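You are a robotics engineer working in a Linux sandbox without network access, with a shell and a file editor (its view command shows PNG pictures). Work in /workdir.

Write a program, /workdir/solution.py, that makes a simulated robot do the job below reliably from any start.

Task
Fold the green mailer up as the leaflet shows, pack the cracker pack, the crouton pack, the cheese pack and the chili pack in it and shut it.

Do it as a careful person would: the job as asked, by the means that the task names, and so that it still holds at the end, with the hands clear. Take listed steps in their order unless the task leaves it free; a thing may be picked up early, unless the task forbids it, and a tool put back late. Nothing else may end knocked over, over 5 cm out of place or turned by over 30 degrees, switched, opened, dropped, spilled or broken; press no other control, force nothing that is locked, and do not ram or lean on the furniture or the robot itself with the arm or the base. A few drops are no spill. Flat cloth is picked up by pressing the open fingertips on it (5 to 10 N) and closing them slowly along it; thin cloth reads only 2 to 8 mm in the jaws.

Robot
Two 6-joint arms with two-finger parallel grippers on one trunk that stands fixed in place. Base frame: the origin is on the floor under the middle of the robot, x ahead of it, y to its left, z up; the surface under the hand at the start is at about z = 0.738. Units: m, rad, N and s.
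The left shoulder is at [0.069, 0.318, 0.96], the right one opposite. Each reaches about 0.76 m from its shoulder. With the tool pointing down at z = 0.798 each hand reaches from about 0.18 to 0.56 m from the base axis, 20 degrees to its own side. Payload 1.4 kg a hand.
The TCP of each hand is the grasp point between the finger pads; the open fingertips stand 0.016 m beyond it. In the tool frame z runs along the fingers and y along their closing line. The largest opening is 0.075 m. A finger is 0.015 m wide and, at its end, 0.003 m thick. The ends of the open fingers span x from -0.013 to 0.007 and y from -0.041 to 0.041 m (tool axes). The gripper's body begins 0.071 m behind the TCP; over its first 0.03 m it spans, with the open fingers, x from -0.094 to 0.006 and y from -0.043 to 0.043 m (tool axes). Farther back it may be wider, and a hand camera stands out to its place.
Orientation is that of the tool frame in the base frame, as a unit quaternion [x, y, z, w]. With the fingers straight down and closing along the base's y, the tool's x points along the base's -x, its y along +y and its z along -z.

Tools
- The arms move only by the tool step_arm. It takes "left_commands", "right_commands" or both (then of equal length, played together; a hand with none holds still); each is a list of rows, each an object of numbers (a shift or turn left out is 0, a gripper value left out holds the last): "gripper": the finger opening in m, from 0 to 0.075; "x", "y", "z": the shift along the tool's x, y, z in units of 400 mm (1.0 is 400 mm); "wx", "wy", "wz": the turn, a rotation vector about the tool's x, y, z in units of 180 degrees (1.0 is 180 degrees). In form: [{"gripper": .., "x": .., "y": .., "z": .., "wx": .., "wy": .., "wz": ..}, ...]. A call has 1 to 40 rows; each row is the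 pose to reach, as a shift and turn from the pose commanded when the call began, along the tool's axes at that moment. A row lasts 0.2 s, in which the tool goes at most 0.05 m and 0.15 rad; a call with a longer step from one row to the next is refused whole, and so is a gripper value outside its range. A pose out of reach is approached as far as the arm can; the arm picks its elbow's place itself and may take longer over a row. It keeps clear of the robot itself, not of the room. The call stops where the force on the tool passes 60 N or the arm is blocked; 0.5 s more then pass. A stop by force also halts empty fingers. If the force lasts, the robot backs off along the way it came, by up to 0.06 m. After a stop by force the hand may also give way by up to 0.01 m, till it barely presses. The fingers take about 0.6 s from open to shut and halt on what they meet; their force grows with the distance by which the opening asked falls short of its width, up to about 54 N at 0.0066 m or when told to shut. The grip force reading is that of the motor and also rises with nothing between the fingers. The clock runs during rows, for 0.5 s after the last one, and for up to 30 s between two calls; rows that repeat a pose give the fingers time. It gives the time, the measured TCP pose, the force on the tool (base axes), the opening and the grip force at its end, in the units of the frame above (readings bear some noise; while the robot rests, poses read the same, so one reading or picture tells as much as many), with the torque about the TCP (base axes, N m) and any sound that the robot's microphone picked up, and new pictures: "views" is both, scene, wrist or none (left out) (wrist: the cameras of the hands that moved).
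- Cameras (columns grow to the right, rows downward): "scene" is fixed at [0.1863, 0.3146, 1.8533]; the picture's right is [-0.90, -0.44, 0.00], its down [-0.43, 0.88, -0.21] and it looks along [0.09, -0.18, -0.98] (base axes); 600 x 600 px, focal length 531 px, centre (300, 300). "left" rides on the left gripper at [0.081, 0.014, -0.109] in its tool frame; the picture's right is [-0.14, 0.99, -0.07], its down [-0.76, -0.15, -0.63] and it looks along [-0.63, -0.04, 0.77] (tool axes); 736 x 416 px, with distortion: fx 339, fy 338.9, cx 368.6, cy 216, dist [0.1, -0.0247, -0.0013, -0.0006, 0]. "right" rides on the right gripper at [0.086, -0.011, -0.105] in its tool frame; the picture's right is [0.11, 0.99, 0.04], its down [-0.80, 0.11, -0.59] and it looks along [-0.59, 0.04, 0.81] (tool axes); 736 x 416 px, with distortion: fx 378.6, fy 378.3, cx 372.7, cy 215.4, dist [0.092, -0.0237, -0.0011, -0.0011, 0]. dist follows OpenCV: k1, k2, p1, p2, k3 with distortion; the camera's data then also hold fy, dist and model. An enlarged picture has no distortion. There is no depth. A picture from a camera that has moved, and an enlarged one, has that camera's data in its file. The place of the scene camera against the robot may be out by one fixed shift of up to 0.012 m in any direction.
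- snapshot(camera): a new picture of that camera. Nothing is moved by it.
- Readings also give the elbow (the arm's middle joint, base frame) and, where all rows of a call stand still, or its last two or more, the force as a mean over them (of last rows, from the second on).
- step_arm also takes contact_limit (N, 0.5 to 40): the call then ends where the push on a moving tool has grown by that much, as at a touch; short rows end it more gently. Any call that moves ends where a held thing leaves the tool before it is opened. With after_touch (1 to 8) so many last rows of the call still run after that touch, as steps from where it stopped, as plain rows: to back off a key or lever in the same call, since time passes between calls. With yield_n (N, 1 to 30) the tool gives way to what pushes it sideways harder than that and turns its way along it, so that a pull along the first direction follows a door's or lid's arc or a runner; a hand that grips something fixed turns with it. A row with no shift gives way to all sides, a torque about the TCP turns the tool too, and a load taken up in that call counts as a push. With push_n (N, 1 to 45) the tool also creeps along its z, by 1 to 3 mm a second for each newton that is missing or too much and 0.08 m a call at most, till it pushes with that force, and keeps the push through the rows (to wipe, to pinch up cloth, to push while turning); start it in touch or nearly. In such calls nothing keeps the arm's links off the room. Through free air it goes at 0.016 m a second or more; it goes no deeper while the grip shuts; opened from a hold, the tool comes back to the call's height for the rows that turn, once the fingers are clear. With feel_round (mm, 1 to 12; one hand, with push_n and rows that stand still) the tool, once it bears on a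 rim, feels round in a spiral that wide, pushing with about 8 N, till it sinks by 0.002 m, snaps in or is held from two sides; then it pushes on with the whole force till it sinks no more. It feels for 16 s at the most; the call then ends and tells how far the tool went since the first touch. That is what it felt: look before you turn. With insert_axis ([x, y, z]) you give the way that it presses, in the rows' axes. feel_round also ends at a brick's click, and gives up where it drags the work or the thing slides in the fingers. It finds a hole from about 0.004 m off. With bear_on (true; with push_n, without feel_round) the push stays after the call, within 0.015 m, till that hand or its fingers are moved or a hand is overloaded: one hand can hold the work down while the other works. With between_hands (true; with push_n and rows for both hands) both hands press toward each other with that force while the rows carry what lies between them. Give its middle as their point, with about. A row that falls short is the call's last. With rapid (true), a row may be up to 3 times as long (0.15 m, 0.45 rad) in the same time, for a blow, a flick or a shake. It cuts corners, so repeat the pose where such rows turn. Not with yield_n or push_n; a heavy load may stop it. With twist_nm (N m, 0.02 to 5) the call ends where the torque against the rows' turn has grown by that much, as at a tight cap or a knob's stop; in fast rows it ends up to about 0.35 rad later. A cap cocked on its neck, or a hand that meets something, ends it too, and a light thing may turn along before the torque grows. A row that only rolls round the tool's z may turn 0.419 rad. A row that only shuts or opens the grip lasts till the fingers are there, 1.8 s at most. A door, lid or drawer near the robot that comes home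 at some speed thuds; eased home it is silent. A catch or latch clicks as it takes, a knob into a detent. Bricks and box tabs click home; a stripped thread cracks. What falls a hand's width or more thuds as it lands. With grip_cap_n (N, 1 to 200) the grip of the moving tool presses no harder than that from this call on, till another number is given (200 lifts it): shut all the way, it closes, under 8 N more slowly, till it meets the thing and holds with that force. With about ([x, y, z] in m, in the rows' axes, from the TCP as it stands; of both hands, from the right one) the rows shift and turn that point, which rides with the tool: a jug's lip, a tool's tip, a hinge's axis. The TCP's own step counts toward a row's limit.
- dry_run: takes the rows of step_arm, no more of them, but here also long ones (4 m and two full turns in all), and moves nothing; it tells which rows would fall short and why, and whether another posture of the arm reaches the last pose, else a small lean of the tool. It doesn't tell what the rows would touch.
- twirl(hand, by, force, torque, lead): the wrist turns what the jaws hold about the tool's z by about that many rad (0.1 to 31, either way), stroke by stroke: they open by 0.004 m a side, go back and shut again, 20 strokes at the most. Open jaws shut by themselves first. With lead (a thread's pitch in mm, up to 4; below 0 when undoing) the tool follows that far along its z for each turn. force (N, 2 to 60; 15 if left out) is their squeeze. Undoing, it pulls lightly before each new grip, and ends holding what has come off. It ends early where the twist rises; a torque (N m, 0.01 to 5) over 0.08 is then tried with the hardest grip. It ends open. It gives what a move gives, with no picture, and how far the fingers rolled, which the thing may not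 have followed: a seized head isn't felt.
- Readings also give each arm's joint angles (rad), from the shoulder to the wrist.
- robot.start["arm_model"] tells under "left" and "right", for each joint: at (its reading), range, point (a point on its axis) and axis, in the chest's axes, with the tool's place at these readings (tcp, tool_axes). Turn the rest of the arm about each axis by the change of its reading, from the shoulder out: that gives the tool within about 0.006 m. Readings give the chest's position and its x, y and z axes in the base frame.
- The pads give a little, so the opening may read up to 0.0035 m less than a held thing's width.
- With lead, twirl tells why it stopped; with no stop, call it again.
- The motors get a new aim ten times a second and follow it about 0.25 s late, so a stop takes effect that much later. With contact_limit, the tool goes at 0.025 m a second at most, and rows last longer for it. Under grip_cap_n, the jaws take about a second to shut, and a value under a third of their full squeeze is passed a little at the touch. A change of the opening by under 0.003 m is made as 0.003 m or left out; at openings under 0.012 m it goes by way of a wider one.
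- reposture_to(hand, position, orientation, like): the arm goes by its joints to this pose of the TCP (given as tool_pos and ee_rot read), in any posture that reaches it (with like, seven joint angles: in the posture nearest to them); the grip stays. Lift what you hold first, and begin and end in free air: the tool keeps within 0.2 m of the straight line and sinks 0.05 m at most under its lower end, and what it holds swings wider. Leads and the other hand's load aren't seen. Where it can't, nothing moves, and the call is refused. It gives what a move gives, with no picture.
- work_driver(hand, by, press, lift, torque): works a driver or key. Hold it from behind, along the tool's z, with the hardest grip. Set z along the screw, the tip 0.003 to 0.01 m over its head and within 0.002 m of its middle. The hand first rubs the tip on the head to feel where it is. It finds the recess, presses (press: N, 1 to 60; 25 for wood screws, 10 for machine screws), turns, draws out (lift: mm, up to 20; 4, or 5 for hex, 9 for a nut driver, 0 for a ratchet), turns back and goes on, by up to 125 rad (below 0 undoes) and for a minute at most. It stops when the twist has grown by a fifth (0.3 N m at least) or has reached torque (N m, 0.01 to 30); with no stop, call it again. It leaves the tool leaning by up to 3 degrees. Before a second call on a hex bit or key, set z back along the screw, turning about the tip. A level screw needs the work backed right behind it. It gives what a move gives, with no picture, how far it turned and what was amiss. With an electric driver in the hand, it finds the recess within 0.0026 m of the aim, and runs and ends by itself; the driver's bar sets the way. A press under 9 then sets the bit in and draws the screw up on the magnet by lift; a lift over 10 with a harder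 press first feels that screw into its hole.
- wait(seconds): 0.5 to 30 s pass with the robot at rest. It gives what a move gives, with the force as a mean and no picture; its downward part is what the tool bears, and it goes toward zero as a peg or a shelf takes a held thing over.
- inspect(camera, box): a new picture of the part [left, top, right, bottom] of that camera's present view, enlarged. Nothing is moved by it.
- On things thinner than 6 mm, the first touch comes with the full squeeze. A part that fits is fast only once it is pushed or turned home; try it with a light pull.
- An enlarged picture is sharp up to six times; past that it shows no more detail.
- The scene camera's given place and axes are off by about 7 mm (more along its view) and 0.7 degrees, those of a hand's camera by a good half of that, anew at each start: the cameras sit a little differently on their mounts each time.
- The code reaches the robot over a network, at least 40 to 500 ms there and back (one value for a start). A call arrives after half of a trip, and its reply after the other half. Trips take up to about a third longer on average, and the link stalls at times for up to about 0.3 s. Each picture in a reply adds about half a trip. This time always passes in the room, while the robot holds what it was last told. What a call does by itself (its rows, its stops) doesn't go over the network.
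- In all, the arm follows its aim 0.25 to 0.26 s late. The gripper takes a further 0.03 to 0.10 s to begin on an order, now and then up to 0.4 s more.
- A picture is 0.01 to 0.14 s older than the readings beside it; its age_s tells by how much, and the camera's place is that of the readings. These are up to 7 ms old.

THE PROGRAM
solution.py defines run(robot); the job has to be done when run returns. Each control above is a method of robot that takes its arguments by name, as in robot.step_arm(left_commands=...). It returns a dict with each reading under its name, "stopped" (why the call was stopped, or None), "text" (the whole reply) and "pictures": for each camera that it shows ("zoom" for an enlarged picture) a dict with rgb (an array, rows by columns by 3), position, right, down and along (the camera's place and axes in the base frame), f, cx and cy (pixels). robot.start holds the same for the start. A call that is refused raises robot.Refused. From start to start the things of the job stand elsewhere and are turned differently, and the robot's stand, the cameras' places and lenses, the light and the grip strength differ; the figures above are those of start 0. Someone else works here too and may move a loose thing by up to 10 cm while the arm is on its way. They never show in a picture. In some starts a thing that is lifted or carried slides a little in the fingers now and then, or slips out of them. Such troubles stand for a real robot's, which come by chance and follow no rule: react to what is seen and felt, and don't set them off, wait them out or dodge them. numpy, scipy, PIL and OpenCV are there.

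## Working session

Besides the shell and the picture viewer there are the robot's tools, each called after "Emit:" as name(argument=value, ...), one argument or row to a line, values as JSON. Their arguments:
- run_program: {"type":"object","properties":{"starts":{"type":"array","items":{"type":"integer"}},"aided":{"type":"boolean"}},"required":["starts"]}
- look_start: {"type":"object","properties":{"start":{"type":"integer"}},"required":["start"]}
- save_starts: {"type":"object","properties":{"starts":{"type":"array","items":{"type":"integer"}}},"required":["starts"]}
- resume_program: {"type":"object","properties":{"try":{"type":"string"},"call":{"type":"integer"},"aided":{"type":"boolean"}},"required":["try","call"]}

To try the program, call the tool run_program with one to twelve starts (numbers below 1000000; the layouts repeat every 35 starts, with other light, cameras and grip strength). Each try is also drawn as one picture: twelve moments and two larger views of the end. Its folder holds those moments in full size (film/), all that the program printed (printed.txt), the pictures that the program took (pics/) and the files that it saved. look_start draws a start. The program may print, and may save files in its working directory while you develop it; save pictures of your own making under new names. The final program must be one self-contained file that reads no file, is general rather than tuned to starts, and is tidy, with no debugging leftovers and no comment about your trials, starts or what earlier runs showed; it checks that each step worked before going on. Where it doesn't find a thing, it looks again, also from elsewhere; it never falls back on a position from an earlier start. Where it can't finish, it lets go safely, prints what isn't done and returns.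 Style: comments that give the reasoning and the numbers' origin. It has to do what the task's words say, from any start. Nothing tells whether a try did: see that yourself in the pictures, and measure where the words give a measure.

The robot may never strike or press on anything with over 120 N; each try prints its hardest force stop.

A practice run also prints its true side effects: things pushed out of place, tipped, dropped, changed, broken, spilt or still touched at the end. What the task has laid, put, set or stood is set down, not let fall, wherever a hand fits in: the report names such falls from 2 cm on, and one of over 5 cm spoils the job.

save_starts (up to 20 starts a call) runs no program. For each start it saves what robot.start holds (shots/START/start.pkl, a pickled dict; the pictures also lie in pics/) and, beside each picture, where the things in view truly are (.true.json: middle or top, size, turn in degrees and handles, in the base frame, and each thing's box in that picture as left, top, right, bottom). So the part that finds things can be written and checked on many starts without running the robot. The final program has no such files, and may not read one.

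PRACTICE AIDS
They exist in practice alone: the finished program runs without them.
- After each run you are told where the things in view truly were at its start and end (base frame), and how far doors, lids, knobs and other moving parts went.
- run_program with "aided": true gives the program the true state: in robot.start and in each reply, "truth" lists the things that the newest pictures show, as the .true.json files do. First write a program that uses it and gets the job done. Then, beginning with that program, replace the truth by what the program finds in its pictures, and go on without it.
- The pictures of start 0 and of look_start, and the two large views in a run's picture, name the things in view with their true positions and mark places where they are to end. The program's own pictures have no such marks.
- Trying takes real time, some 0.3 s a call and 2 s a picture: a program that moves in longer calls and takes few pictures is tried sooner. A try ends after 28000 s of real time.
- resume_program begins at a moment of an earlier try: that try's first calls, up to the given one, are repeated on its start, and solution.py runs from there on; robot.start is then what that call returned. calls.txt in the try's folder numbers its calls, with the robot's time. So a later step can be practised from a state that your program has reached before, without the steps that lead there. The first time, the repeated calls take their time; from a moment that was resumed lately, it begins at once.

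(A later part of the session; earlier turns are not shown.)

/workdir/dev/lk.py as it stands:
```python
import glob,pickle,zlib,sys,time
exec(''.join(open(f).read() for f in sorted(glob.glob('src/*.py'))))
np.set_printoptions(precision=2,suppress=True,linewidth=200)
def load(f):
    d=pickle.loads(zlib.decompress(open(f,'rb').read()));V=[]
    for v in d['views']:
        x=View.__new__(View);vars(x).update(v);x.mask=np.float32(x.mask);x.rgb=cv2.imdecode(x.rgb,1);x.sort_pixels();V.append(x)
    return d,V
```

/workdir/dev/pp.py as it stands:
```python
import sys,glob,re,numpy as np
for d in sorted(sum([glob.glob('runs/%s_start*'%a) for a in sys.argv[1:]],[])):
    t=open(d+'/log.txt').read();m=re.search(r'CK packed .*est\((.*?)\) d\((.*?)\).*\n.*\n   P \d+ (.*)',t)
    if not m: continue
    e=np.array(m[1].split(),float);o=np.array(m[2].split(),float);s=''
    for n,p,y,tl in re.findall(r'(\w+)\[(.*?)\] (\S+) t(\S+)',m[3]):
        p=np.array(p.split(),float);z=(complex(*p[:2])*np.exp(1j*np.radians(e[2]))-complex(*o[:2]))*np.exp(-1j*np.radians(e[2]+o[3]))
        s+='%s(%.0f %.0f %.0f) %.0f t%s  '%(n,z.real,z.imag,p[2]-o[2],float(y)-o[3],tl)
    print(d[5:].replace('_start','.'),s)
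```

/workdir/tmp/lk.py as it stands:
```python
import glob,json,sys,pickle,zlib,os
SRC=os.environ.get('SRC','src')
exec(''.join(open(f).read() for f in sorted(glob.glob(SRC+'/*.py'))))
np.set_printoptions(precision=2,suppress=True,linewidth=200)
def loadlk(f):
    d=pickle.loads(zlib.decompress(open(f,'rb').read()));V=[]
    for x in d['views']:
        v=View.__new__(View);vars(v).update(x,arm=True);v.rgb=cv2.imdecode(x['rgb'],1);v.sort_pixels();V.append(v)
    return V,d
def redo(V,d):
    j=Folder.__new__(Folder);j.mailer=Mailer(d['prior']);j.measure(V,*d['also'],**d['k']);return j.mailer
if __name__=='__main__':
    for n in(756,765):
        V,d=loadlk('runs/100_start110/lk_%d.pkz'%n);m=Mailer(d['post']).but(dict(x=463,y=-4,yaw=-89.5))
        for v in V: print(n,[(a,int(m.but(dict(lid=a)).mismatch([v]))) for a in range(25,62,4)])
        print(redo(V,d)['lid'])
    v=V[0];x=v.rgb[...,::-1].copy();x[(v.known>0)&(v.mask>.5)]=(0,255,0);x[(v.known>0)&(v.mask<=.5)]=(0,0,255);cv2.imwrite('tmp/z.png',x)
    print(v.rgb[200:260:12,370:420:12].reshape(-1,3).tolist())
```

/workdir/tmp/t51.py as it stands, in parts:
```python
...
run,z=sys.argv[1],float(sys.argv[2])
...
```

```bash
cd /workdir && cat src/b_vision.py
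```

```text
# ---------------------------------------------------------------- seeing the mailer

class View:
    """A picture without distortion, with its camera and its pixels sorted by colour."""

    def __init__(self, picture, arm=None):
        self.lens = np.array([[picture["f"], 0, picture["cx"] - 0.5],
                              [0, picture.get("fy", picture["f"]), picture["cy"] - 0.5],
                              [0, 0, 1]])
        self.rgb = np.ascontiguousarray(picture["rgb"], np.uint8)
        if picture.get("dist") is not None:
            self.rgb = cv2.undistort(self.rgb, self.lens, np.array(picture["dist"], float))
        self.arm = arm
        self.given = (arm and arm.read, 1000 * np.array(picture["position"]),
                      np.array([picture["right"], picture["down"], picture["along"]]).T)
        self.place_camera()
        self.free = np.uint8(self.rgb.any(-1))          # what the hand itself doesn't hide
        for part in hand_shape(arm.width, 4)[:3] if arm else ():
            tip, axes = arm.place()
            cv2.fillPoly(self.free, [cv2.convexHull(np.int32(self.pixels(tip + part @ axes.T)))], 0)
        self.sort_pixels()

    def sort_pixels(self):
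        """Sets the masks of the board, the table, the packs, and of what tells of the board."""
        # Of their summed channels, the board has about 0.12 more green than red, and the table
        # and the board's cut edges at least 0.14 more red than blue.
        red, green, blue = cv2.split(cv2.GaussianBlur(self.rgb.astype(np.float32), (0, 0), 0.7))
        total = red + green + blue + 20
        warmth = (red - blue) / total
        greenness = (green - red) / total * ((warmth < 0.17) & (green > blue))
        board = np.median(np.append(greenness[greenness > 0.065], 0.12))
        self.mask = np.float32(np.clip((greenness / board - 0.25) / 0.3, 0, 1))
        table = cv2.erode(np.uint8((warmth > 0.07) & (self.mask < 0.1)), np.ones((3, 3))) * self.free > 0
        # In log colour ratios, the wood, grey things and their blends lie within 0.05 of one
        # line, and the packs' yellow, orange, red and blue 0.15 to 1 away from it.
        logs = np.log(cv2.GaussianBlur(self.rgb.astype(np.float32), (0, 0), 1) + 10)
        ratios = logs[..., :2] - logs[..., 1:]
        wood = np.median(np.vstack([ratios[table], [0.25, 0.25]]), 0)
        share = np.clip(ratios @ wood / (wood @ wood), 0, 1.15)
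        oddness = np.linalg.norm(ratios - share[..., None] * wood, axis=-1) * (self.mask < 0.3)
        self.hue = np.int16(wrap(heading(np.moveaxis(ratios, -1, 0)) + 30))    # rises from blue to yellow
        self.wood = (share > 0.6) * self.free
        self.vivid = (oddness > 0.125) * self.free
        # Gloss may give the yellow pack's top the very hue of the wood. But it is 0.3 or more
        # lighter than the wood around it, whose planks differ by about 0.1.
        light = logs[..., 0]
        ground = np.where(self.wood, light, np.median(np.append(light[self.wood > 0], 5)))
        ground = cv2.medianBlur(np.uint8(45 * ground[::4, ::4] + 0.5), 61) / 45
        lighter = np.maximum(light - cv2.resize(ground, light.shape[::-1]), 0)
        pale = (np.hypot(oddness / 0.09, lighter / 0.2) > 1) & (self.wood | (red > 245))
        self.tinted = self.vivid | pale * self.free
        # The table and the white leaflet tell that there is no board. The dark hands and the packs
        # may hide it, as the white arms do from the scene camera, and in deep shade it is black.
        white = (total > 0.8 * np.median(np.append(total[table], 500))) & bool(self.arm)
        known = np.uint8((self.mask > 0.5) | (warmth > 0.07) | white)
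        known = cv2.erode(cv2.dilate(known, np.ones((5, 5))), np.ones((7, 7))) * self.free
        packs = cv2.dilate(cv2.erode(self.vivid, np.ones((7, 7))), np.ones((13, 13)))
        self.known = known * (1 - packs) * ((total > 60) | (self.mask > 0.5))

    def place_camera(self):
        self.position, self.axes = self.arm.camera(*self.given) if self.arm else self.given[1:]

    def pixels(self, points):
        local = (points - self.position) @ self.axes
        depth = np.maximum(local[..., 2:], 10)
        return local[..., :2] / depth * np.diag(self.lens)[:2] + self.lens[:2, 2]

    def spot(self, pixel, height):
        """The point at this height that a pixel shows."""
        ray = self.axes @ np.linalg.solve(self.lens, (*pixel, 1))
        return self.position + ray * (height - self.position[2]) / min(ray[2], -1e-3)

    def sample(self, image, points):
        """The image's values at a grid of points; 0 outside the picture."""
        return cv2.remap(image, self.pixels(points).astype(np.float32), None, cv2.INTER_LINEAR)


def blank_panels():
    """The die-cut as measured in pictures of the flat blank: for each panel its parent, the
    way it extends from its crease, the crease's distance that way, and its outline. X runs
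    along the mailer to its right and Y toward the lid, from the middle of its floor."""
    def both(*half):
        return list(half) + [(-x, y) for x, y in reversed(half)]

    panels = {
        "floor": (None, None, None, both((103.2, -64), (103.2, 64))),
        "front wall": ("floor", (0, -1), 64, both(
            (100, -64), (100, -126.4), (11, -126.4), (9.5, -121), (4, -116))),
        "back wall": ("floor", (0, 1), 64, both((100, 64), (100, 127.1))),
        "lid": ("back wall", (0, 1), 127.1, both((92.2, 127.1), (92.2, 251.7))),
        "tuck flap": ("lid", (0, 1), 251.7, both(
            (87.7, 251.7), (87.7, 290), (82, 302.5), (69, 309.6))),
    }
    ear = [(100, 66.3), (155, 66.3), (159.5, 71.7), (159.5, 109), (134, 123), (100, 125.3)]
    for side, word in SIDE_NAME.items():
        for name, parent, crease, outline in (
                ("front ear", "front wall", 100, [(x, -y) for x, y in ear]),
                ("back ear", "back wall", 100, ear),
                ("outer wall", "floor", 103.2,
                 [(103.2, -65.3), (166.3, -65.3), (166.3, 65.3), (103.2, 65.3)]),
                ("wall top", word + " outer wall", 166.3,
                 [(166.3, -63), (173.1, -61), (173.1, 61), (166.3, 63)]),
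                ("inner wall", word + " wall top", 173.1,
                 [(173.1, -61), (233.8, -58), (233.8, 58), (173.1, 61)]),
                ("lid wing", "lid", 92.2,
                 [(92.2, 130), (102, 131.8), (109.3, 135.5), (120, 144), (130, 156), (146, 182),
                  (146, 226.5), (92.2, 246)])):
            panels[word + " " + name] = (parent, (side, 0), crease,
                                         [(side * x, y) for x, y in outline])
    return panels


BOARD = 3.0
PANELS = blank_panels()
OUTLINES = [np.array([(x, y, 0) for x, y in panel[3]], float) for panel in PANELS.values()]
CORNERS = np.concatenate(OUTLINES)
PANEL_NUMBERS = np.arange(len(PANELS))[:, None]
PANEL_MAP = np.full((701, 701), -1, np.int32)    # the panel at each mm of the flat blank
for _index, _outline in enumerate(OUTLINES):
    cv2.fillPoly(PANEL_MAP, [np.int32(16 * (_outline[:, :2] + 350))], _index, shift=4)


def panel_at(points):
    cells = np.clip(points[..., :2] + 350.5, 0, 700).astype(int)
    return PANEL_MAP[cells[..., 1], cells[..., 0]]


def cut_edges():
    """The cut edges in short pieces, and the slots: their panels, corners and outward directions."""
    names, pieces = list(PANELS), []
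    for index, outline in enumerate(OUTLINES):
        sense = np.sign(cv2.contourArea(np.float32(outline[:, :2]), oriented=True))
        for a, b in zip(outline, np.roll(outline, -1, 0)):
            length = np.linalg.norm(b - a)
            out = sense * np.cross(b - a, UP) / length
            marks = np.linspace(a, b, int(length / 10) + 2)
            for c, d in zip(marks, marks[1:]):
                other = panel_at((c + d) / 2 + 2 * out)
                if other < 0 or not (PANELS[names[other]][0] == names[index]
                                     or PANELS[names[index]][0] == names[other]):
                    half = UP * BOARD / 2
                    pieces.append((index, [c - half, d - half, d + half, c + half], out))
    slot = np.array([(94.9, 21, 1.5), (98.5, 21, 1.5), (98.5, 46.3, 1.5), (94.9, 46.3, 1.5)])
    pieces += [(0, slot * (x, y, 1), UP) for x in (-1, 1) for y in (-1, 1)]
    return [np.array(column) for column in zip(*pieces)]


EDGE_PANEL, EDGE_CORNERS, EDGE_OUT = cut_edges()
STANCE = ("x", "y", "yaw")
POSE = ("x", "y", "z", "roll", "pitch", "yaw")


class Thing(dict):
    """The values that describe a thing (z is the table's height), found by drawing it as a
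    view would show it and comparing that with the view's mask."""

    def __missing__(self, name):
        return 0.0

    def but(self, changes):
        return type(self)({**self, **changes})

    @property
    def axes(self):
        return rx(self["roll"]) @ ry(self["pitch"]) @ rz(self["yaw"])

    def at(self, *point):
        """A point of the thing's frame (Z from the table) in the base frame."""
        return np.array([self["x"], self["y"], self["z"]]) + self.axes @ point

    def local(self, point):
        return (point - self.at(0, 0, 0)) @ self.axes

    def aim(self, point, axes, force=(0, 0, 0), **more):
        """An aim given in the thing's frame."""
        return Aim(self.at(*point), self.axes @ axes, self.axes @ force, **more)

    def misfit(self, views, blur):
        """The difference between drawing and pictures, smoothed over blur pixels."""
        parts = []
        for view in views:
            gap = (self.draw(view) - view.mask) * view.known
            gap = cv2.resize(gap, None, fx=1 / blur, fy=1 / blur, interpolation=cv2.INTER_AREA)
            parts.append(blur * cv2.GaussianBlur(gap, (0, 0), 1).ravel())
        return np.concatenate(parts)

    def mismatch(self, views, blur=2):
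        """About the number of pixels that the drawing gets wrong."""
        return float(np.sum(self.misfit(views, blur) ** 2))

    def scanned(self, views, choices, blur=3):
        """This thing with that one of the choices of changes that the views bear out best."""
        return min(map(self.but, choices), key=lambda thing: thing.mismatch(views, blur))

    def fitted(self, views, names, blurs=(8, 4, 2)):
        """This thing with the named values fitted to the views, from coarse to fine."""
        # Each unit moves the outline by about a millimetre.
        units = np.array([0.3 if name in POSE[3:] else 1.0 for name in names])
        best = self

        def moved(by):
            return best.but({name: best[name] + d for name, d in zip(names, by * units)})

        for blur in blurs:
            gap = best.misfit(views, blur)
            for _ in range(8):
                slopes = np.array([moved(d).misfit(views, blur) - moved(-d).misfit(views, blur)
                                   for d in np.eye(len(names)) * blur / 4]) / (blur / 2)
                # The damping leaves alone what the views don't show.
                step = -np.linalg.solve(slopes @ slopes.T + np.eye(len(names)) / blur, slopes @ gap)
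                options = [(thing.misfit(views, blur), thing)
                           for thing in (moved(step * gain) for gain in (0.5, 1, 2))]
                new_gap, new = min(options, key=lambda pair: pair[0] @ pair[0])
                if new_gap @ new_gap >= gap @ gap:
                    break
                gap, best = new_gap, new
                if np.abs(step).max() < blur / 10:
                    break
        return best


class Mailer(Thing):
    """The mailer's pose and, under each panel's name, how far its crease is folded."""

    def off(self, other):
        """How far the floor's back corners lie from the other's, at most."""
        return max(np.linalg.norm((self.at(x, 64, 0) - other.at(x, 64, 0))[:2]) for x in (-100, 100))

    def frames(self):
        """The turns and the shifts that take the flat blank's points to each panel."""
        frames = {"floor": (self.axes, self.at(0, 0, BOARD / 2))}
        for name, (parent, way, crease, _) in list(PANELS.items())[1:]:
            axes, shift = frames[parent]
            pivot = crease * np.array([*way, 0])
            folded = axes @ turn(np.radians(self[name]) * np.array([way[1], -way[0], 0]))
            frames[name] = (folded, shift + (axes - folded) @ pivot)
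        return [np.array(column) for column in zip(*frames.values())]

    def crossed(self, starts, ends):
        """For each panel and each of these lines, whether the line passes through the panel."""
        axes, shifts = self.frames()
        starts, ends = ((points - shifts[:, None]) @ axes for points in (starts, ends))
        share = starts[..., 2] / (starts[..., 2] - ends[..., 2] + 1e-9)
        hits = panel_at(starts + share[..., None] * (ends - starts))
        return (hits == PANEL_NUMBERS) & (share > 0) & (share < 1)

    def draw(self, view):
        """1 where the view would show the green faces, else 0."""
        axes, shifts = self.frames()
        image = np.zeros(view.mask.shape, np.uint8)
        for outline, frame, shift in zip(OUTLINES, axes, shifts):
            for face in (-BOARD / 2, BOARD / 2):
                corners = view.pixels((outline + face * UP) @ frame.T + shift)
                cv2.fillPoly(image, [np.int32(16 * corners)], 1, shift=4)
        # Cut edges are tan. One shows if it faces the camera and no other panel lies between.
        quads = EDGE_CORNERS @ axes[EDGE_PANEL].transpose(0, 2, 1) + shifts[EDGE_PANEL, None]
        eyes = np.einsum("pi,pij->pj", view.position - shifts, axes)
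        facing = np.sum((eyes[EDGE_PANEL] - EDGE_CORNERS.mean(1)) * EDGE_OUT, 1) > 0
        quads, others = quads[facing], EDGE_PANEL[facing] != PANEL_NUMBERS
        hidden = (self.crossed(quads.mean(1), view.position) & others).any(0)
        if not hidden.all():
            cv2.fillPoly(image, np.int32(16 * view.pixels(quads[~hidden])), 0, shift=4)
        return image

    def doubt(self, views):
        """The share of its drawing that the views don't show as board; all, if they hide it."""
        drawn = [self.draw(view) * view.known for view in views]
        green = sum(np.sum(part * view.mask) for part, view in zip(drawn, views))
        return 1 - green / max(sum(map(np.sum, drawn)), 4000)

    def in_way_of(self, aim):
        """Whether the hand would come within 3 mm of a raised panel at this aim."""
        for part in hand_shape(aim.grip, 3):
            corners = aim.tip + part @ aim.axes.T
            corners[:, 2] = np.maximum(corners[:, 2], self["z"] + 2 * BOARD)
            if self.crossed(*corners[np.triu_indices(len(part), 1), :]).any():
                return True
        return False

    def shadow(self, grid):
        """1 in the cells of a map of the table that the mailer covers, else 0."""
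        image = np.zeros(grid.shape[:2], np.uint8)
        for outline, axes, shift in zip(OUTLINES, *self.frames()):
            cells = (outline @ axes.T + shift - grid[0, 0])[:, :2] / CELL
            cv2.fillPoly(image, [np.int32(16 * cells)], 1, shift=4)
        return image


CELL = 5.0                             # of the maps of the table seen from above


def table_grid(height):
    x, y = np.meshgrid(np.arange(-150, 1100, CELL), np.arange(-750, 950, CELL))
    return np.dstack([x, y, np.full_like(x, height)])


def find_blank(view, height):
    """Searches the whole table for the flat blank; None if the view shows too little of it."""
    grid = table_grid(height)
    votes = view.sample((2 * view.mask - 1) * view.known, grid)
    reach = int(350 / CELL)
    x, y = np.meshgrid(*[CELL * np.arange(-reach, reach + 1)] * 2)
    found = []
    for yaw in range(-270, 90, 4):
        shape = np.float32(panel_at(np.dstack([x, y, 0 * x]) @ rz(yaw)) >= 0)
        pattern = 2 * shape - cv2.dilate(shape, np.ones((7, 7)))
        _, score, _, (column, row) = cv2.minMaxLoc(cv2.matchTemplate(votes, pattern, cv2.TM_CCORR))
        found.append((score / np.abs(pattern).sum(), yaw, *grid[row + reach, column + reach]))
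    score, yaw, x, y, z = max(found)
    return Mailer(x=x, y=y, z=z, yaw=yaw) if score > 0.35 else None


def sight_blank(view, guess):
    """The flat blank's place and axes in the camera's frame; None if it doesn't fit well."""
    for start in (guess, None):
        start = start or find_blank(view, guess["z"])
        if start:
            seen = start.fitted([view], STANCE, (16,)).fitted([view], POSE)
            if np.sum(seen.draw(view) * view.known) > 15000 and seen.doubt([view]) < 0.04:
                return (seen.at(0, 0, 0) - view.position) @ view.axes, view.axes.T @ seen.axes
    return None


def calibrate(arms, batches):
    """Sets the arms' errors so that all sightings of a batch agree on one blank, lying level.

    A batch is a list of (view, place, axes) as sight_blank gives them. Returns the last blank."""
    def seen(view, place, axes):
        view.place_camera()
        return view.position + view.axes @ place, view.axes @ axes

    def gaps(values):
        for arm, scores in zip(arms, np.split(values[:count], 2)):
            arm.assume(scores)
        rows = [values[:count]]
        for batch, (x, y, yaw) in zip(batches, values[count + 1:].reshape(-1, 3)):
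            for place, axes in (seen(*sighting) for sighting in batch):
                # One sighting is good to about 1 mm and 0.2 degrees; wild ones count less.
                gap = np.r_[place - (x, y, values[count]), turn_of(axes @ rz(-yaw)) / 0.0035]
                rows.append(gap / (1 + gap @ gap / 25) ** 0.25)
        return np.concatenate(rows)

    count, commands = 2 * len(ERROR_SPREAD), [arm.command(arm.aim) - arm.trim for arm in arms]
    firsts = [seen(*batch[0]) for batch in batches]
    start = np.concatenate([arm.scores for arm in arms] + [firsts[0][0][2:]]
                           + [(*place[:2], heading(axes[:, 0])) for place, axes in firsts])
    values = start + least_squares(lambda d: gaps(start + d), 0 * start, method="lm",
                                   ftol=1e-3).x
    gaps(values)
    for arm, q in zip(arms, commands):          # the same command now stands for another aim
        arm.aim = Aim(*arm.place(q), grip=arm.aim.grip)
    return Mailer(x=values[-3], y=values[-2], z=values[count], yaw=wrap(values[-1] + 90) - 90)


# ---------------------------------------------------------------- seeing the table and the packs

PACK_HEIGHT = 17.0                     # all four, within 2 mm
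PACK_RANGE = 620                       # from the mailer; what lies farther off is out of reach


class Pack(Thing):
    """A pack lying flat, its length along its X."""

    @property
    def area(self):
        return self["length"] * self["width"]

    def covers(self, point, margin):
        return all(np.abs(self.local(point))[:2] < np.array([self["length"], self["width"]]) / 2 + margin)

    def draw(self, view):
        corners = np.array([self.at(x * self["length"], y * self["width"], z) for x in (-0.5, 0.5)
                            for y in (-0.5, 0.5) for z in (0, PACK_HEIGHT)])
        hull = cv2.convexHull(np.int32(16 * view.pixels(corners)))
        return cv2.fillPoly(np.zeros(view.mask.shape, np.uint8), [hull], 1, shift=4)


def distance(one, other):
    return np.hypot(one["x"] - other["x"], one["y"] - other["y"])


def outlines_of(mask):
    return cv2.findContours(np.uint8(mask), cv2.RETR_EXTERNAL, cv2.CHAIN_APPROX_NONE)[0]


def pack_around(points, height):
    """The smallest pack that covers these points of the table."""
    (x, y), (a, b), yaw = cv2.minAreaRect(np.float32(points)[:, :2].copy())
    return Pack(x=x, y=y, z=height, yaw=yaw + 90 * (b > a), length=max(a, b), width=min(a, b))


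def packs_of(pixels, clear, view, height, split=True):
    """The packs that the patches of these pixels show, where the view is clear. One is marked
    as whole if neither the fingers nor another pack border on it."""
    packs = []
    pixels = cv2.morphologyEx(pixels, cv2.MORPH_OPEN, np.ones((3, 3)))
    for outline in outlines_of(cv2.morphologyEx(pixels, cv2.MORPH_CLOSE, np.ones((5, 5)))):
        hull = cv2.convexHull(outline)
        pack = pack_around([view.spot(pixel, height + PACK_HEIGHT) for pixel in hull[:, 0]], height)
        if pack["width"] < 25 or pack["length"] > 220:
            continue
        patch = copy(view)
        patch.mask, patch.known = cv2.fillPoly(0 * view.mask, [hull], 1), clear
        pack = pack.fitted([patch], STANCE + ("length", "width"), (4, 2))
        if pack["width"] > pack["length"]:
            pack.update(length=pack["width"], width=pack["length"], yaw=pack["yaw"] + 90)
        # One pack's hues span up to 20 degrees, and those of any two lie over 30 apart.
        low, high = np.percentile(view.hue[pixels * patch.mask > 0], (15, 85))
        if split and high - low > 27:
            parts = [pixels * patch.mask * (sign * (view.hue - (low + high) / 2) > 0) for sign in (-1, 1)]
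            pair = [pack for part, other in (parts, parts[::-1]) for pack in packs_of(
                part, clear * (1 - cv2.dilate(other, np.ones((5, 5)))), view, height, False)]
            if len(pair) == 2 and distance(*pair) > 30:
                packs += pair
                continue
        if (45 < pack["length"] < 98 and 30 < pack["width"] < 60
                and pack.mismatch([patch]) < 0.06 * patch.mask.sum()):
            rim = cv2.erode(view.free, np.ones((7, 7)), borderValue=0)[outline[:, 0, 1], outline[:, 0, 0]]
            packs.append(pack.but(dict(whole=split and rim.mean() > 0.85)))
    return packs


def packs_in(view, height, without=()):
    """The packs that a near view shows on ground of this height, less the given ones."""
    clear = view.free
    for pack in without:
        clear = clear * (1 - cv2.dilate(pack.draw(view), np.ones((11, 11))))
    packs, pale = (packs_of(pixels * clear, clear, view, height) for pixels in (view.vivid, view.tinted))
    # The vivid pixels give the truer outline, unless they are only a part of the pack.
    pale = [seen for seen in pale
            if all(distance(seen, pack) > 35 or seen.area > 1.13 * pack.area for pack in packs)]
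    return pale + [pack for pack in packs if all(distance(seen, pack) > 35 for seen in pale)]


class Table:
    """A map of the table: where it is bare, and where things of a pack's colour and size lie."""

    def __init__(self, views, blank):
        self.grid = table_grid(blank["z"])
        total, wood, vivid, tinted = np.zeros((4, *self.grid.shape[:2]))
        raised = self.grid + UP * PACK_HEIGHT / 2
        for view in views:
            # Steep, near views count most; the scene camera, which is uncalibrated, least.
            away = view.position - self.grid
            weight = (away[..., 2] / np.sum(away ** 2, -1) * 400) ** 2 * (1 if view.arm else 0.01)
            total += weight * view.sample(view.free, self.grid)
            wood += weight * view.sample(view.wood, self.grid)
            vivid += weight * view.sample(view.vivid, raised)
            tinted += weight * view.sample(view.vivid | view.tinted * view.wood, raised)
        top = np.uint8((wood > 0.6 * total) | (panel_at(blank.local(self.grid)) >= 0))
        self.packs = []
        # The yellow pack may be only tinted, but so may a shine on the table right beside a pack.
        for marked in (tinted > 0.4 * total, vivid > 0.4 * total, vivid > 0.75 * total):
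            for step in (cv2.MORPH_CLOSE, cv2.MORPH_OPEN):
                marked = cv2.morphologyEx(np.uint8(marked), step, np.ones((3, 3)))
            for outline in outlines_of(marked):
                pack = pack_around(self.grid[outline[:, 0, 1], outline[:, 0, 0]], blank["z"])
                patch = cv2.fillPoly(0 * top, [outline], 1)
                around = cv2.dilate(patch, np.ones((15, 15))) > patch
                if (20 < pack["width"] and 35 < pack["length"] < 125 and top[around].mean() > 0.55
                        and distance(pack, blank) < PACK_RANGE
                        and all(distance(pack, other) > 45 for other in self.packs)):
                    self.packs.append(pack)
                    top |= patch
        self.top = cv2.morphologyEx(top, cv2.MORPH_CLOSE, np.ones((5, 5)))
        self.find_strip(total > 0, blank)
        self.top[self.grid @ self.ahead < self.edge] = 0        # where the blank overhangs

    def find_strip(self, seen, blank):
        """The widest free strip before the robot: from the table's edge to the leaflet."""
        middle = blank.at(0, 60, 0)
        others = self.grid[seen & (cv2.morphologyEx(1 - self.top, cv2.MORPH_OPEN,
                                                    np.ones((7, 7))) > 0)]
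        strips = []
        for yaw in range(-45, 46):
            ahead, aside = ((others - middle) @ rz(yaw)).T[:2]
            ahead = np.append(ahead[np.abs(aside) < 280], (-400, 500))
            near, far = ahead[ahead < 0].max(), ahead[ahead > 0].min()
            strips.append((far - near, yaw, near, far))
        _, self.yaw, near, far = max(strips)
        self.ahead = rz(self.yaw)[:, 0]
        self.edge, self.leaflet = middle @ self.ahead + (near, far)

    def room(self, points):
        """How far points lie within the table's top."""
        return self.depth_in(self.top, points)

    def clearance(self, mailers, points):
        """How far points lie from the mailer in any of these poses."""
        return self.depth_in(1 - np.max([mailer.shadow(self.grid) for mailer in mailers], 0), points)

    def depth_in(self, area, points):
        cells = np.int32((np.array(points) - self.grid[0, 0]) / CELL + 0.5)
        return CELL * cv2.distanceTransform(area, cv2.DIST_L2, 5)[cells[..., 1], cells[..., 0]]
```

```bash
cd /workdir && cp tmp/final_A.py solution.py && sed -n 255,292p src/c_setup.py; bash dev/sum.sh 110 | grep -A1 -E 'start(57|58|64):'; ls runs/110_start58 runs/110_start58/pics | head -80
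```

```text
        self.goal, barred = self.workplace(), []
        for _ in range(20):
            before, pushes = self.mailer, plan_pushes(self.mailer, self.goal, self.table, barred)
            if self.clear_way([pose for push in pushes for pose in push[2]] + [self.goal],
                              pushes[0][2] if pushes else [self.mailer]):
                self.find_again()
            elif pushes and len(barred) < 4:
                point, _, poses = pushes[0]
                self.nudge_blank(*pushes[0])
                self.find_again()
                # A push that comes to nothing isn't tried again.
                gone, meant = (np.linalg.norm(pose.at(*point) - before.at(*point))
                               for pose in (self.mailer, poses[-1]))
                if gone < meant / 4:
                    barred.append(point)
            else:
                break
        self.calibrate(5)

    # ------------------------------------------------------------ handling the packs

    def in_tray(self, pack):
        x, y, _ = self.mailer.local(pack.at(0, 0, 0))
        return self.mailer["front wall"] > 0 and abs(x) < 110 and abs(y) < 70

    def grasps(self, pack, side, holds):
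        """The aims for the best of these holds that the hand can take, its tips 5 mm off the ground.

        The jaws open 75 mm, so they clear the ends of a pack of up to 67."""
        def possible(aim):
            tips = [aim.tip + end * (aim.grip / 2 + 2) * aim.axes[:, 1] for end in (-1, 1)]
            return (self.arms[side].margin(aim, aim.shifted(60 * UP), aim.shifted(aim.axes @ PEEK)) > 0.1
                    and (aim.tip + aim.axes @ CAMERA)[0] > CHEST + 40
                    and not any(self.mailer.in_way_of(aim.shifted(up * UP)) for up in (0, 40, 80))
                    and not any(other.covers(tip, 3) for tip in tips
                                for other in self.packs if other is not pack))

        for lean, endwise in holds:
== 110_start57: survey:68 laid:241 beL:273 beR:304 fw:349 feL:372 feR:399 lsL:437 lsR:464 lw:524 tray:545  | TROUBLE a pack won't be picked up real 1468 cpu 53 MB 339 
 66 left hand out of reach, approached as far as the arm can: row 3 (r; 69 left hand out of reach, approached as far as the arm can: row 1 (r; LIMIT 210 right 2  go; 548 left hand out of reach, approached as far as the arm can: row 11 ; 550 left hand out of reach, approached as far as the arm can: row 1 (; 552 left hand out of reach, approached as far as the arm can: row 3 (;
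== 110_start58:  | TROUBLE there aren't four packs to be seen real 165 cpu 23 MB 276 

--
== 110_start64:  | TROUBLE there aren't four packs to be seen real 359 cpu 35 MB 274 
 LIMIT 80 right 0  go; LIMIT 145 right 0  go; LIMIT 162 left 0  go; LIMIT 167 right 0  go;
runs/110_start58:
calls.txt
film
film.png
log.txt
pics
printed.txt
solution.py
tb_1.pkz
tb_2.pkz
tb_3.pkz
tb_4.pkz

runs/110_start58/pics:
000_left.json
000_left.png
000_right.json
000_right.png
000_scene.json
000_scene.png
004_scene.json
004_scene.png
008_left.json
008_left.png
010_left.json
010_left.png
013_left.json
013_left.png
016_left.json
016_left.png
018_left.json
018_left.png
021_left.json
021_left.png
023_left.json
023_left.png
026_left.json
026_left.png
030_right.json
030_right.png
032_right.json
032_right.png
034_right.json
034_right.png
037_right.json
037_right.png
039_right.json
039_right.png
042_right.json
042_right.png
044_right.json
044_right.png
047_right.json
047_right.png
051_left.json
051_left.png
052_right.json
052_right.png
054_left.json
054_left.png
055_right.json
055_right.png
058_left.json
058_left.png
059_right.json
059_right.png
061_left.json
061_left.png
062_right.json
062_right.png
063_scene.json
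063_scene.png
065_right.json
065_right.png
069_right.json
069_right.png
073_left.json
073_left.png
074_right.json
074_right.png
```

```bash
cd /workdir && cut -c1-170 runs/110_start58/log.txt | tail -50; cat dev/full.py
```

```text
 #1 survey:2 l tip[-353 -133 241] off[2 0 -1] w75 F[-0.4 0.1 0.7] d(-90 -5 -11) 
 #40 sweep:4 l tip[-339 -278 248] off[0 1 0] w75 F[0. -0.2 -0.7] d(1 2 -0) 
 #43 sweep:4 l tip[-237 -174 248] off[-1 0 -1] w75 F[0.1 0.1 0.7] d(1 2 -0) 
 #46 sweep:4 l tip[-90 -159 249] off[0 -1 1] w75 F[-0.1 0.1 -0.3] d(1 2 -0) 
TABLE [array([ 293., -243.,  135.,   57.,   42.]), array([ 657., -249.,   37.,  100.,   83.])]
 #53 approach:11 r tip[318 -76 78] off[0 1 1] w75 F[-0. 0. -0.6] d(1 2 -0) 
 #56 approach:11 r tip[313 295 97] off[-2 -2 1] w75 F[0.2 0.3 -0.1] d(1 2 -0) 
 #59 sweep:4 l tip[-338 -279 248] off[0 0 -1] w75 F[-0.1 -0.1 1.1] d(1 2 -0) 
 #62 sweep:4 l tip[-237 -174 250] off[-1 0 1] w75 F[0.2 -0. -1.3] d(1 2 -0) 
 #65 sweep:4 l tip[-91 -159 247] off[-1 -1 -1] w75 F[0.1 0.1 1.8] d(1 2 -0) 
TABLE [array([ 294., -243.,  129.,   60.,   41.]), array([ 654., -244.,   36.,  101.,   69.])]
 #72 approach:11 l tip[-350 -113 78] off[-2 -1 1] w75 F[0.1 0.4 -1.5] d(1 2 -0) 
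 #75 sweep:4 l tip[-336 -278 247] off[2 1 -1] w75 F[-0.3 -0.2 2.2] d(1 2 -0) 
 #78 sweep:4 l tip[-236 -174 248] off[0 0 0] w75 F[0. 0. 0.8] d(1 2 -0) 
 #81 sweep:4 l tip[-89 -157 249] off[0 2 1] w75 F[-0.1 -0.2 -1.7] d(1 2 -0) 
TABLE [array([ 293., -242.,  130.,   58.,   41.]), array([ 653., -244.,   34.,  100.,   68.])]
 #88 sweep:4 l tip[-337 -280 248] off[2 -1 -1] w75 F[-0.2 0.1 2.3] d(1 2 -0) 
 #91 sweep:4 l tip[-236 -175 247] off[0 -1 -1] w75 F[-0. 0.2 1.8] d(1 2 -0) 
 #94 sweep:4 l tip[-91 -160 248] off[-1 -2 -1] w75 F[0.2 0.2 2.3] d(1 2 -0) 
TABLE [array([ 293., -243.,  135.,   57.,   42.]), array([ 654., -244.,   37.,  101.,   69.])]
TROUBLE there aren't four packs to be seen
real 165 cpu 23 MB 276
def main(job):
    if not DRY: trace(job,globals().get('ZOOMS',()))
    init=Table.__init__;k=[0]
    def TB(self,views,blank):
        k[0]+=1
        open('tb_%d.pkz'%k[0],'wb').write(zlib.compress(pickle.dumps(dict(blank=dict(blank),T=dict(PX.T),views=[dict(lens=x.lens,position=x.position,axes=x.axes,arm=bool(x.arm),free=np.uint8(x.free),rgb=cv2.imencode('.png',x.rgb)[1]) for x in views]))))
        init(self,views,blank);log('TABLE',[np.array([p[k] for k in('x','y','yaw','length','width')]).round() for p in self.packs])
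    if not DRY: Table.__init__=TB
    S=[('survey',job.survey),('laid',job.lay_out),('beL',partial(job.back_ear,LEFT)),('beR',partial(job.back_ear,RIGHT)),('fw',job.front_wall)]
    S+=[(n+'LR'[s>0],partial(f,s)) for n,f in(('fe',job.front_ear),('ls',job.lift_side)) for s in(LEFT,RIGHT)]
    S+=[('lw',job.left_wall),('tray',job.right_wall),('packed',job.pack_up),('shut',job.shut)]
    first=[n for n,_ in S].index(CK)+1 if CK else 0
    for n,f in S[first:]:
        t=time.time();f();check(job,n);log('REAL',n,round(time.time()-t))
        if n=='survey': tablemap(job,job.workplace())
        if n=='packed': packs(job)
        if n in(globals().get('LAST'),globals().get('LASTS',{}).get(CK)): break
SEQ={'lid':[46,66,90,90],'tuck flap':[30,90,90]}
```

```bash
cd /workdir && cut -c1-200 runs/110_start64/log.txt | grep -vE 'sweep' | tail -30; ls runs/110_start58/pics | grep png | tail -32 | tr '\n' ' '; python3 - <<'E'
import cv2,numpy as np
d='runs/110_start58/pics/'
ims=[cv2.resize(cv2.imread(d+n+'.png'),(736,416)) for n in ['051_left','054_left','058_left','063_scene']]
cv2.imwrite('tmp/z.jpg',np.vstack([np.hstack(ims[:2]),np.hstack(ims[2:])]))
E
cat tmp/t50.py; cat tmp/t51.py; ls tmp/*.py | wc -l; grep -l tb_ tmp/*.py dev/*.py
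```

```text
 #63 approach:11 r tip[-243 -268 99] off[1 3 1] w75 F[-0.4 0.2 1.1] d(0 1 0) 
 #66 approach:11 r tip[-391 -128 80] off[0 1 3] w75 F[0.3 -0.8 -2.1] d(0 1 0) 
 #68 approach:11 r tip[-390 -162 101] off[0 0 1] w75 F[-0.1 0. 0.4] d(0 1 0) 
 #73 approach:11 l tip[247 403 77] off[1 0 0] w75 F[-0.4 0.1 1.6] d(0 1 0) 
 #75 approach:11 l tip[233 382 100] off[0 0 0] w75 F[0. 0.1 0.6] d(0 1 0) 
   > LIMIT 80 right 0 [ 18.6  93.2  13.5   8.2   1.9 -79.8] go
 #80 approach:11 r tip[27 -283 40] off[-94 73 -24] w75 F[-10. 10.3 7.3] d(0 1 0) 
 #85 approach:11 l tip[369 313 77] off[-2 -1 0] w75 F[0.1 0.1 0.5] d(0 1 0) 
TABLE [array([522., 493., 146., 116.,  76.]), array([374., 426., 135.,  46.,  28.]), array([ 685., -100.,  180.,   70.,   40.]), array([ 642., -298.,  180.,   75.,   65.]), array([ 462., -360.,  180.,
 #101 approach:11 r tip[-391 -119 77] off[0 1 0] w75 F[-0.1 0.1 0.8] d(0 1 0) 
 #103 approach:11 r tip[-390 -154 100] off[0 -1 0] w75 F[-0.1 0.3 0.6] d(0 1 0) 
 #108 approach:11 l tip[247 405 78] off[1 2 0] w75 F[0.2 -0.6 -1.8] d(0 1 0) 
 #110 approach:11 l tip[234 384 99] off[0 1 -1] w75 F[-0.6 -0. 1.8] d(0 1 0) 
 #115 approach:11 r tip[-310 -325 93] off[0 3 1] w75 F[-0.1 -0. 0.4] d(0 1 0) 
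 #120 approach:11 l tip[440 -42 69] off[-1 -2 5] w75 F[0.3 -0.1 -0.4] d(0 1 0) 
TABLE [array([416., 469., 135.,  53.,  21.]), array([529., 496., 149., 104.,  86.]), array([ 682., -100.,  180.,   75.,   40.]), array([ 907., -130.,    7.,  118.,   32.]), array([1003., -154.,  176.,
 #138 approach:11 r tip[-390 -120 79] off[1 0 2] w75 F[0. -0.1 -0.6] d(0 1 0) 
 #140 approach:11 r tip[-390 -153 101] off[0 1 1] w75 F[-0.1 -0.3 -0.3] d(0 1 0) 
   > LIMIT 145 right 0 [ 13.3  93.9  13.5   7.6   2.1 -79.7] go
 #145 approach:11 r tip[-20 -333 37] off[-26 27 -27] w75 F[-8.2 9.9 7. ] d(0 1 0) 
 #150 approach:11 r tip[-309 -330 95] off[2 2 2] w75 F[-0.1 -0.8 -0.7] d(0 1 0) 
 #155 approach:11 l tip[306 395 78] off[0 3 1] w75 F[-0.1 -0.4 -0.1] d(0 1 0) 
 #157 approach:11 l tip[292 373 98] off[1 1 -2] w75 F[-0.7 -0. 2.1] d(0 1 0) 
   > LIMIT 162 left 0 [ 2.  94.3 12.8  6.6 -1.4 80.1] go
 #162 approach:11 l tip[435 -39 32] off[-11 6 -33] w75 F[-0.8 1.4 1.8] d(0 1 0) 
   > LIMIT 167 right 0 [ 10.5  93.2  13.5   8.3   1.9 -79.8] go
 #167 approach:11 r tip[-44 -359 33] off[-86 90 -31] w75 F[0.3 -0.5 1.8] d(0 1 0) 
TABLE [array([526., 488., 152., 108.,  71.]), array([375., 425., 135.,  42.,  28.]), array([ 688., -100.,  180.,   75.,   40.]), array([ 643., -297.,  121.,   75.,   64.]), array([ 465., -362.,  180.,
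TROUBLE there aren't four packs to be seen
real 359 cpu 35 MB 274
062_right.png 063_scene.png 065_right.png 069_right.png 073_left.png 074_right.png 077_left.png 078_right.png 080_left.png 081_right.png 084_left.png 085_right.png 086_scene.png 088_left.png 092_left.png 093_right.png 095_left.png 097_right.png 099_left.png 100_right.png 102_left.png 103_right.png 104_scene.png 106_left.png 107_right.png 110_left.png 111_right.png 113_left.png 114_right.png 116_left.png 117_right.png 118_scene.png import sys,glob,json,cv2,numpy as np
exec(''.join(open(f).read() for f in sorted(glob.glob('src/*.py'))))
run,z=sys.argv[1],float(sys.argv[2])
def load(f):
    j=json.load(open(f[:-3]+'json'));j['rgb']=cv2.imread(f)[...,::-1]
    v=View(j);dark=cv2.dilate(cv2.morphologyEx(np.uint8(v.rgb.max(-1)<60),cv2.MORPH_OPEN,np.ones((15,15))),np.ones((9,9)))
    v.free*=1-dark;v.sort_pixels();return v
for f in sorted(glob.glob('runs/%s/pics/*_right.png'%run),key=lambda f:int(f.split('/')[-1].split('_')[0])):
    j=json.load(open(f[:-3]+'json'))
    if j['position'][2]<1.03 and int(f.split('/')[-1].split('_')[0])<730:
        v=load(f)
        r=[(round(p['x']),round(p['y']),round(p['yaw']),round(p['length']),round(p['width']),int(p['whole'])) for p in packs_in(v,z)]
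        if r: print(f.split('/')[-1],np.round(j['position'],2),r)
import sys,glob,json,cv2,numpy as np
exec(''.join(open(f).read() for f in sorted(glob.glob('src/*.py'))))
run,z=sys.argv[1],float(sys.argv[2])
def load(f):
    j=json.load(open(f[:-3]+'json'));j['rgb']=cv2.imread(f)[...,::-1]
    v=View(j);dark=cv2.dilate(cv2.morphologyEx(np.uint8(v.rgb.max(-1)<60),cv2.MORPH_OPEN,np.ones((15,15))),np.ones((9,9)))
    v.free*=1-dark;v.sort_pixels();return v
v=load('runs/109_start22/pics/136_right.png')
a=v.rgb[...,::-1];b=np.dstack([v.vivid*255,v.tinted*255,v.free*80]).astype(np.uint8)
cv2.imwrite('tmp/z.jpg',np.hstack([a[:260,100:660],b[:260,100:660]]))
73
tmp/t41.py
tmp/t46.py
tmp/tb.py
dev/e99.py
dev/full.py
```

View /workdir/tmp/z.jpg

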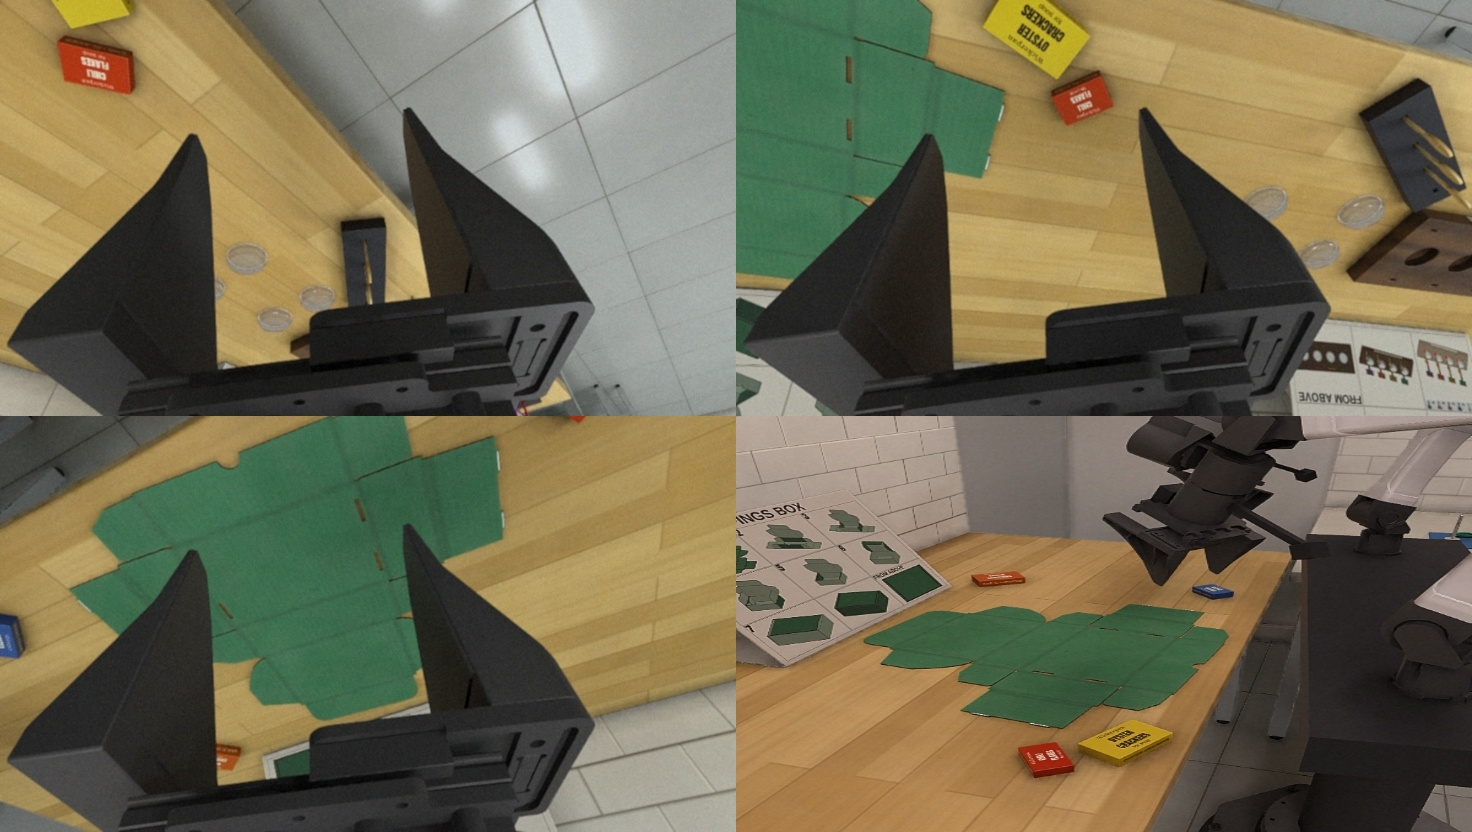

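```bash
cd /workdir && cat tmp/tb.py; cat tmp/t46.py; cat dev/ed.py; grep -n "TABLE" runs/110_start64/log.txt | sed 's/array//g' ; python3 dev/pp.py 110 | grep -E '57|58|64'
```

```text
import glob,json,sys,pickle,zlib
exec(''.join(open(f).read() for f in sorted(glob.glob('src/*.py'))))
np.set_printoptions(precision=2,suppress=True,linewidth=200)
def loadtb(f):
    d=pickle.loads(zlib.decompress(open(f,'rb').read()));V=[]
    for x in d['views']:
        v=View.__new__(View);vars(v).update(x);v.rgb=cv2.imdecode(x['rgb'],1);v.sort_pixels();V.append(v)
    return V,Mailer(d['blank']),d['T']
def maps(views,blank):
    grid=table_grid(blank['z']);total, wood, vivid = np.zeros((3, *grid.shape[:2]))
    for view in views:
        away = view.position - grid
        weight = (away[..., 2] / np.sum(away ** 2, -1) * 400) ** 2 * (1 if view.arm else 0.01)
        total += weight * view.sample(view.free, grid)
        wood += weight * view.sample(view.wood, grid)
        vivid += weight * view.sample(view.vivid | view.tinted * view.wood,grid + UP * PACK_HEIGHT / 2)
    return grid,total,wood,vivid
if __name__=='__main__':
    ims=[]
    for k in (1,2):
        V,b,T=loadtb('runs/099_start85/tb_%d.pkz'%k);g,total,wood,vivid=maps(V,b)
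        x=np.dstack([wood/(total+1e-9),(vivid>.4*total),vivid/(total+1e-9)]).clip(0,1)*255
        ims.append(cv2.resize(np.uint8(x).transpose(1,0,2)[::-1,::-1],None,fx=2,fy=2,interpolation=0))
    cv2.imwrite('tmp/z.png',np.hstack(ims))
import sys,time;sys.path.insert(0,'tmp')
from lk import *
np.set_printoptions(precision=1)
for r in sorted(glob.glob('runs/100_*')):
    if not os.path.exists(r+'/ck_survey.pkl'): continue
    n,d=pickle.load(open(r+'/ck_survey.pkl','rb'));T=pickle.loads(zlib.decompress(open(r+'/tb_1.pkz','rb').read()))['T']
    m=Mailer(d['mailer'][2]);t=T['green mailer'];M=Mailer(x=t['centre'][0]*1000,y=t['centre'][1]*1000,z=m['z'],yaw=t['yaw'])
    o=''
    for p in d['packs']:
        p=Pack(p[2]);w=M.at(*m.local(p.at(0,0,0)))
        k=min((k for k in T if k.endswith('pack')),key=lambda k:np.linalg.norm(np.array(T[k]['centre'][:2])*1000-w[:2]))
        e=w[:2]-np.array(T[k]['centre'][:2])*1000;s=sorted(np.array(T[k]['size'])*1000)
        o+=' %s(%3.0f %3.0f|%2.0f %2.0f)'%(k[:3],*e,p['length']-s[2],p['width']-s[1])
    print(r[14:].ljust(3),'|e| %.1f %.1f'%tuple(np.linalg.norm(d['arms'][s][2]['error']/ERROR_SIZE) for s in(-1,1)),o)
for c in('survey','laid'):
    n,d=pickle.load(open('runs/100_start114/ck_%s.pkl'%c,'rb'))
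    for s in(-1,1): print(d['arms'][s][2]['error']/ERROR_SIZE)
def sub(f,a,b,new):
    f=F[f];s=open(f).read();assert s.count(a)==1,(a,s.count(a));i=s.index(a);j=s.index(b,i) if b else len(s);open(f,'w').write(s[:i]+new+s[j:])
def rep(f,a,b):
    f=F[f];s=open(f).read();assert s.count(a)==1,(a,s.count(a));open(f,'w').write(s.replace(a,b))
import glob
F={x[4]:x for x in glob.glob('src/*.py')};F['h']='dev/hook.py'
5:TABLE [([528., 491., 153.,  98.,  72.]), ([375., 425., 135.,  42.,  28.]), ([611., 300.,  41.,  67.,  34.]), ([ 688., -104.,    6.,   76.,   44.]), ([ 646., -303.,  121.,   88.,   62.]), ([ 470., -365.,  180.,   70.,   40.]), ([965., -26.,   6., 122.,  68.])]
20:TABLE [([522., 493., 146., 116.,  76.]), ([374., 426., 135.,  46.,  28.]), ([ 685., -100.,  180.,   70.,   40.]), ([ 642., -298.,  180.,   75.,   65.]), ([ 462., -360.,  180.,   55.,   40.]), ([ 672., -395.,  180.,   55.,   40.]), ([895., 355., 180., 100.,  70.])]
30:TABLE [([416., 469., 135.,  53.,  21.]), ([529., 496., 149., 104.,  86.]), ([ 682., -100.,  180.,   75.,   40.]), ([ 907., -130.,    7.,  118.,   32.]), ([1003., -154.,  176.,   86.,   28.]), ([ 644., -298.,  117.,   72.,   67.]), ([ 462., -360.,  180.,   55.,   40.]), ([ 675., -398.,  180.,   50.,   35.]), ([902., 358., 180.,  85.,  75.])]
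45:TABLE [([526., 488., 152., 108.,  71.]), ([375., 425., 135.,  42.,  28.]), ([ 688., -100.,  180.,   75.,   40.]), ([ 643., -297.,  121.,   75.,   64.]), ([ 465., -362.,  180.,   50.,   35.]), ([ 672., -395.,  180.,   55.,   40.]), ([900., 355., 180.,  90.,  70.])]
```

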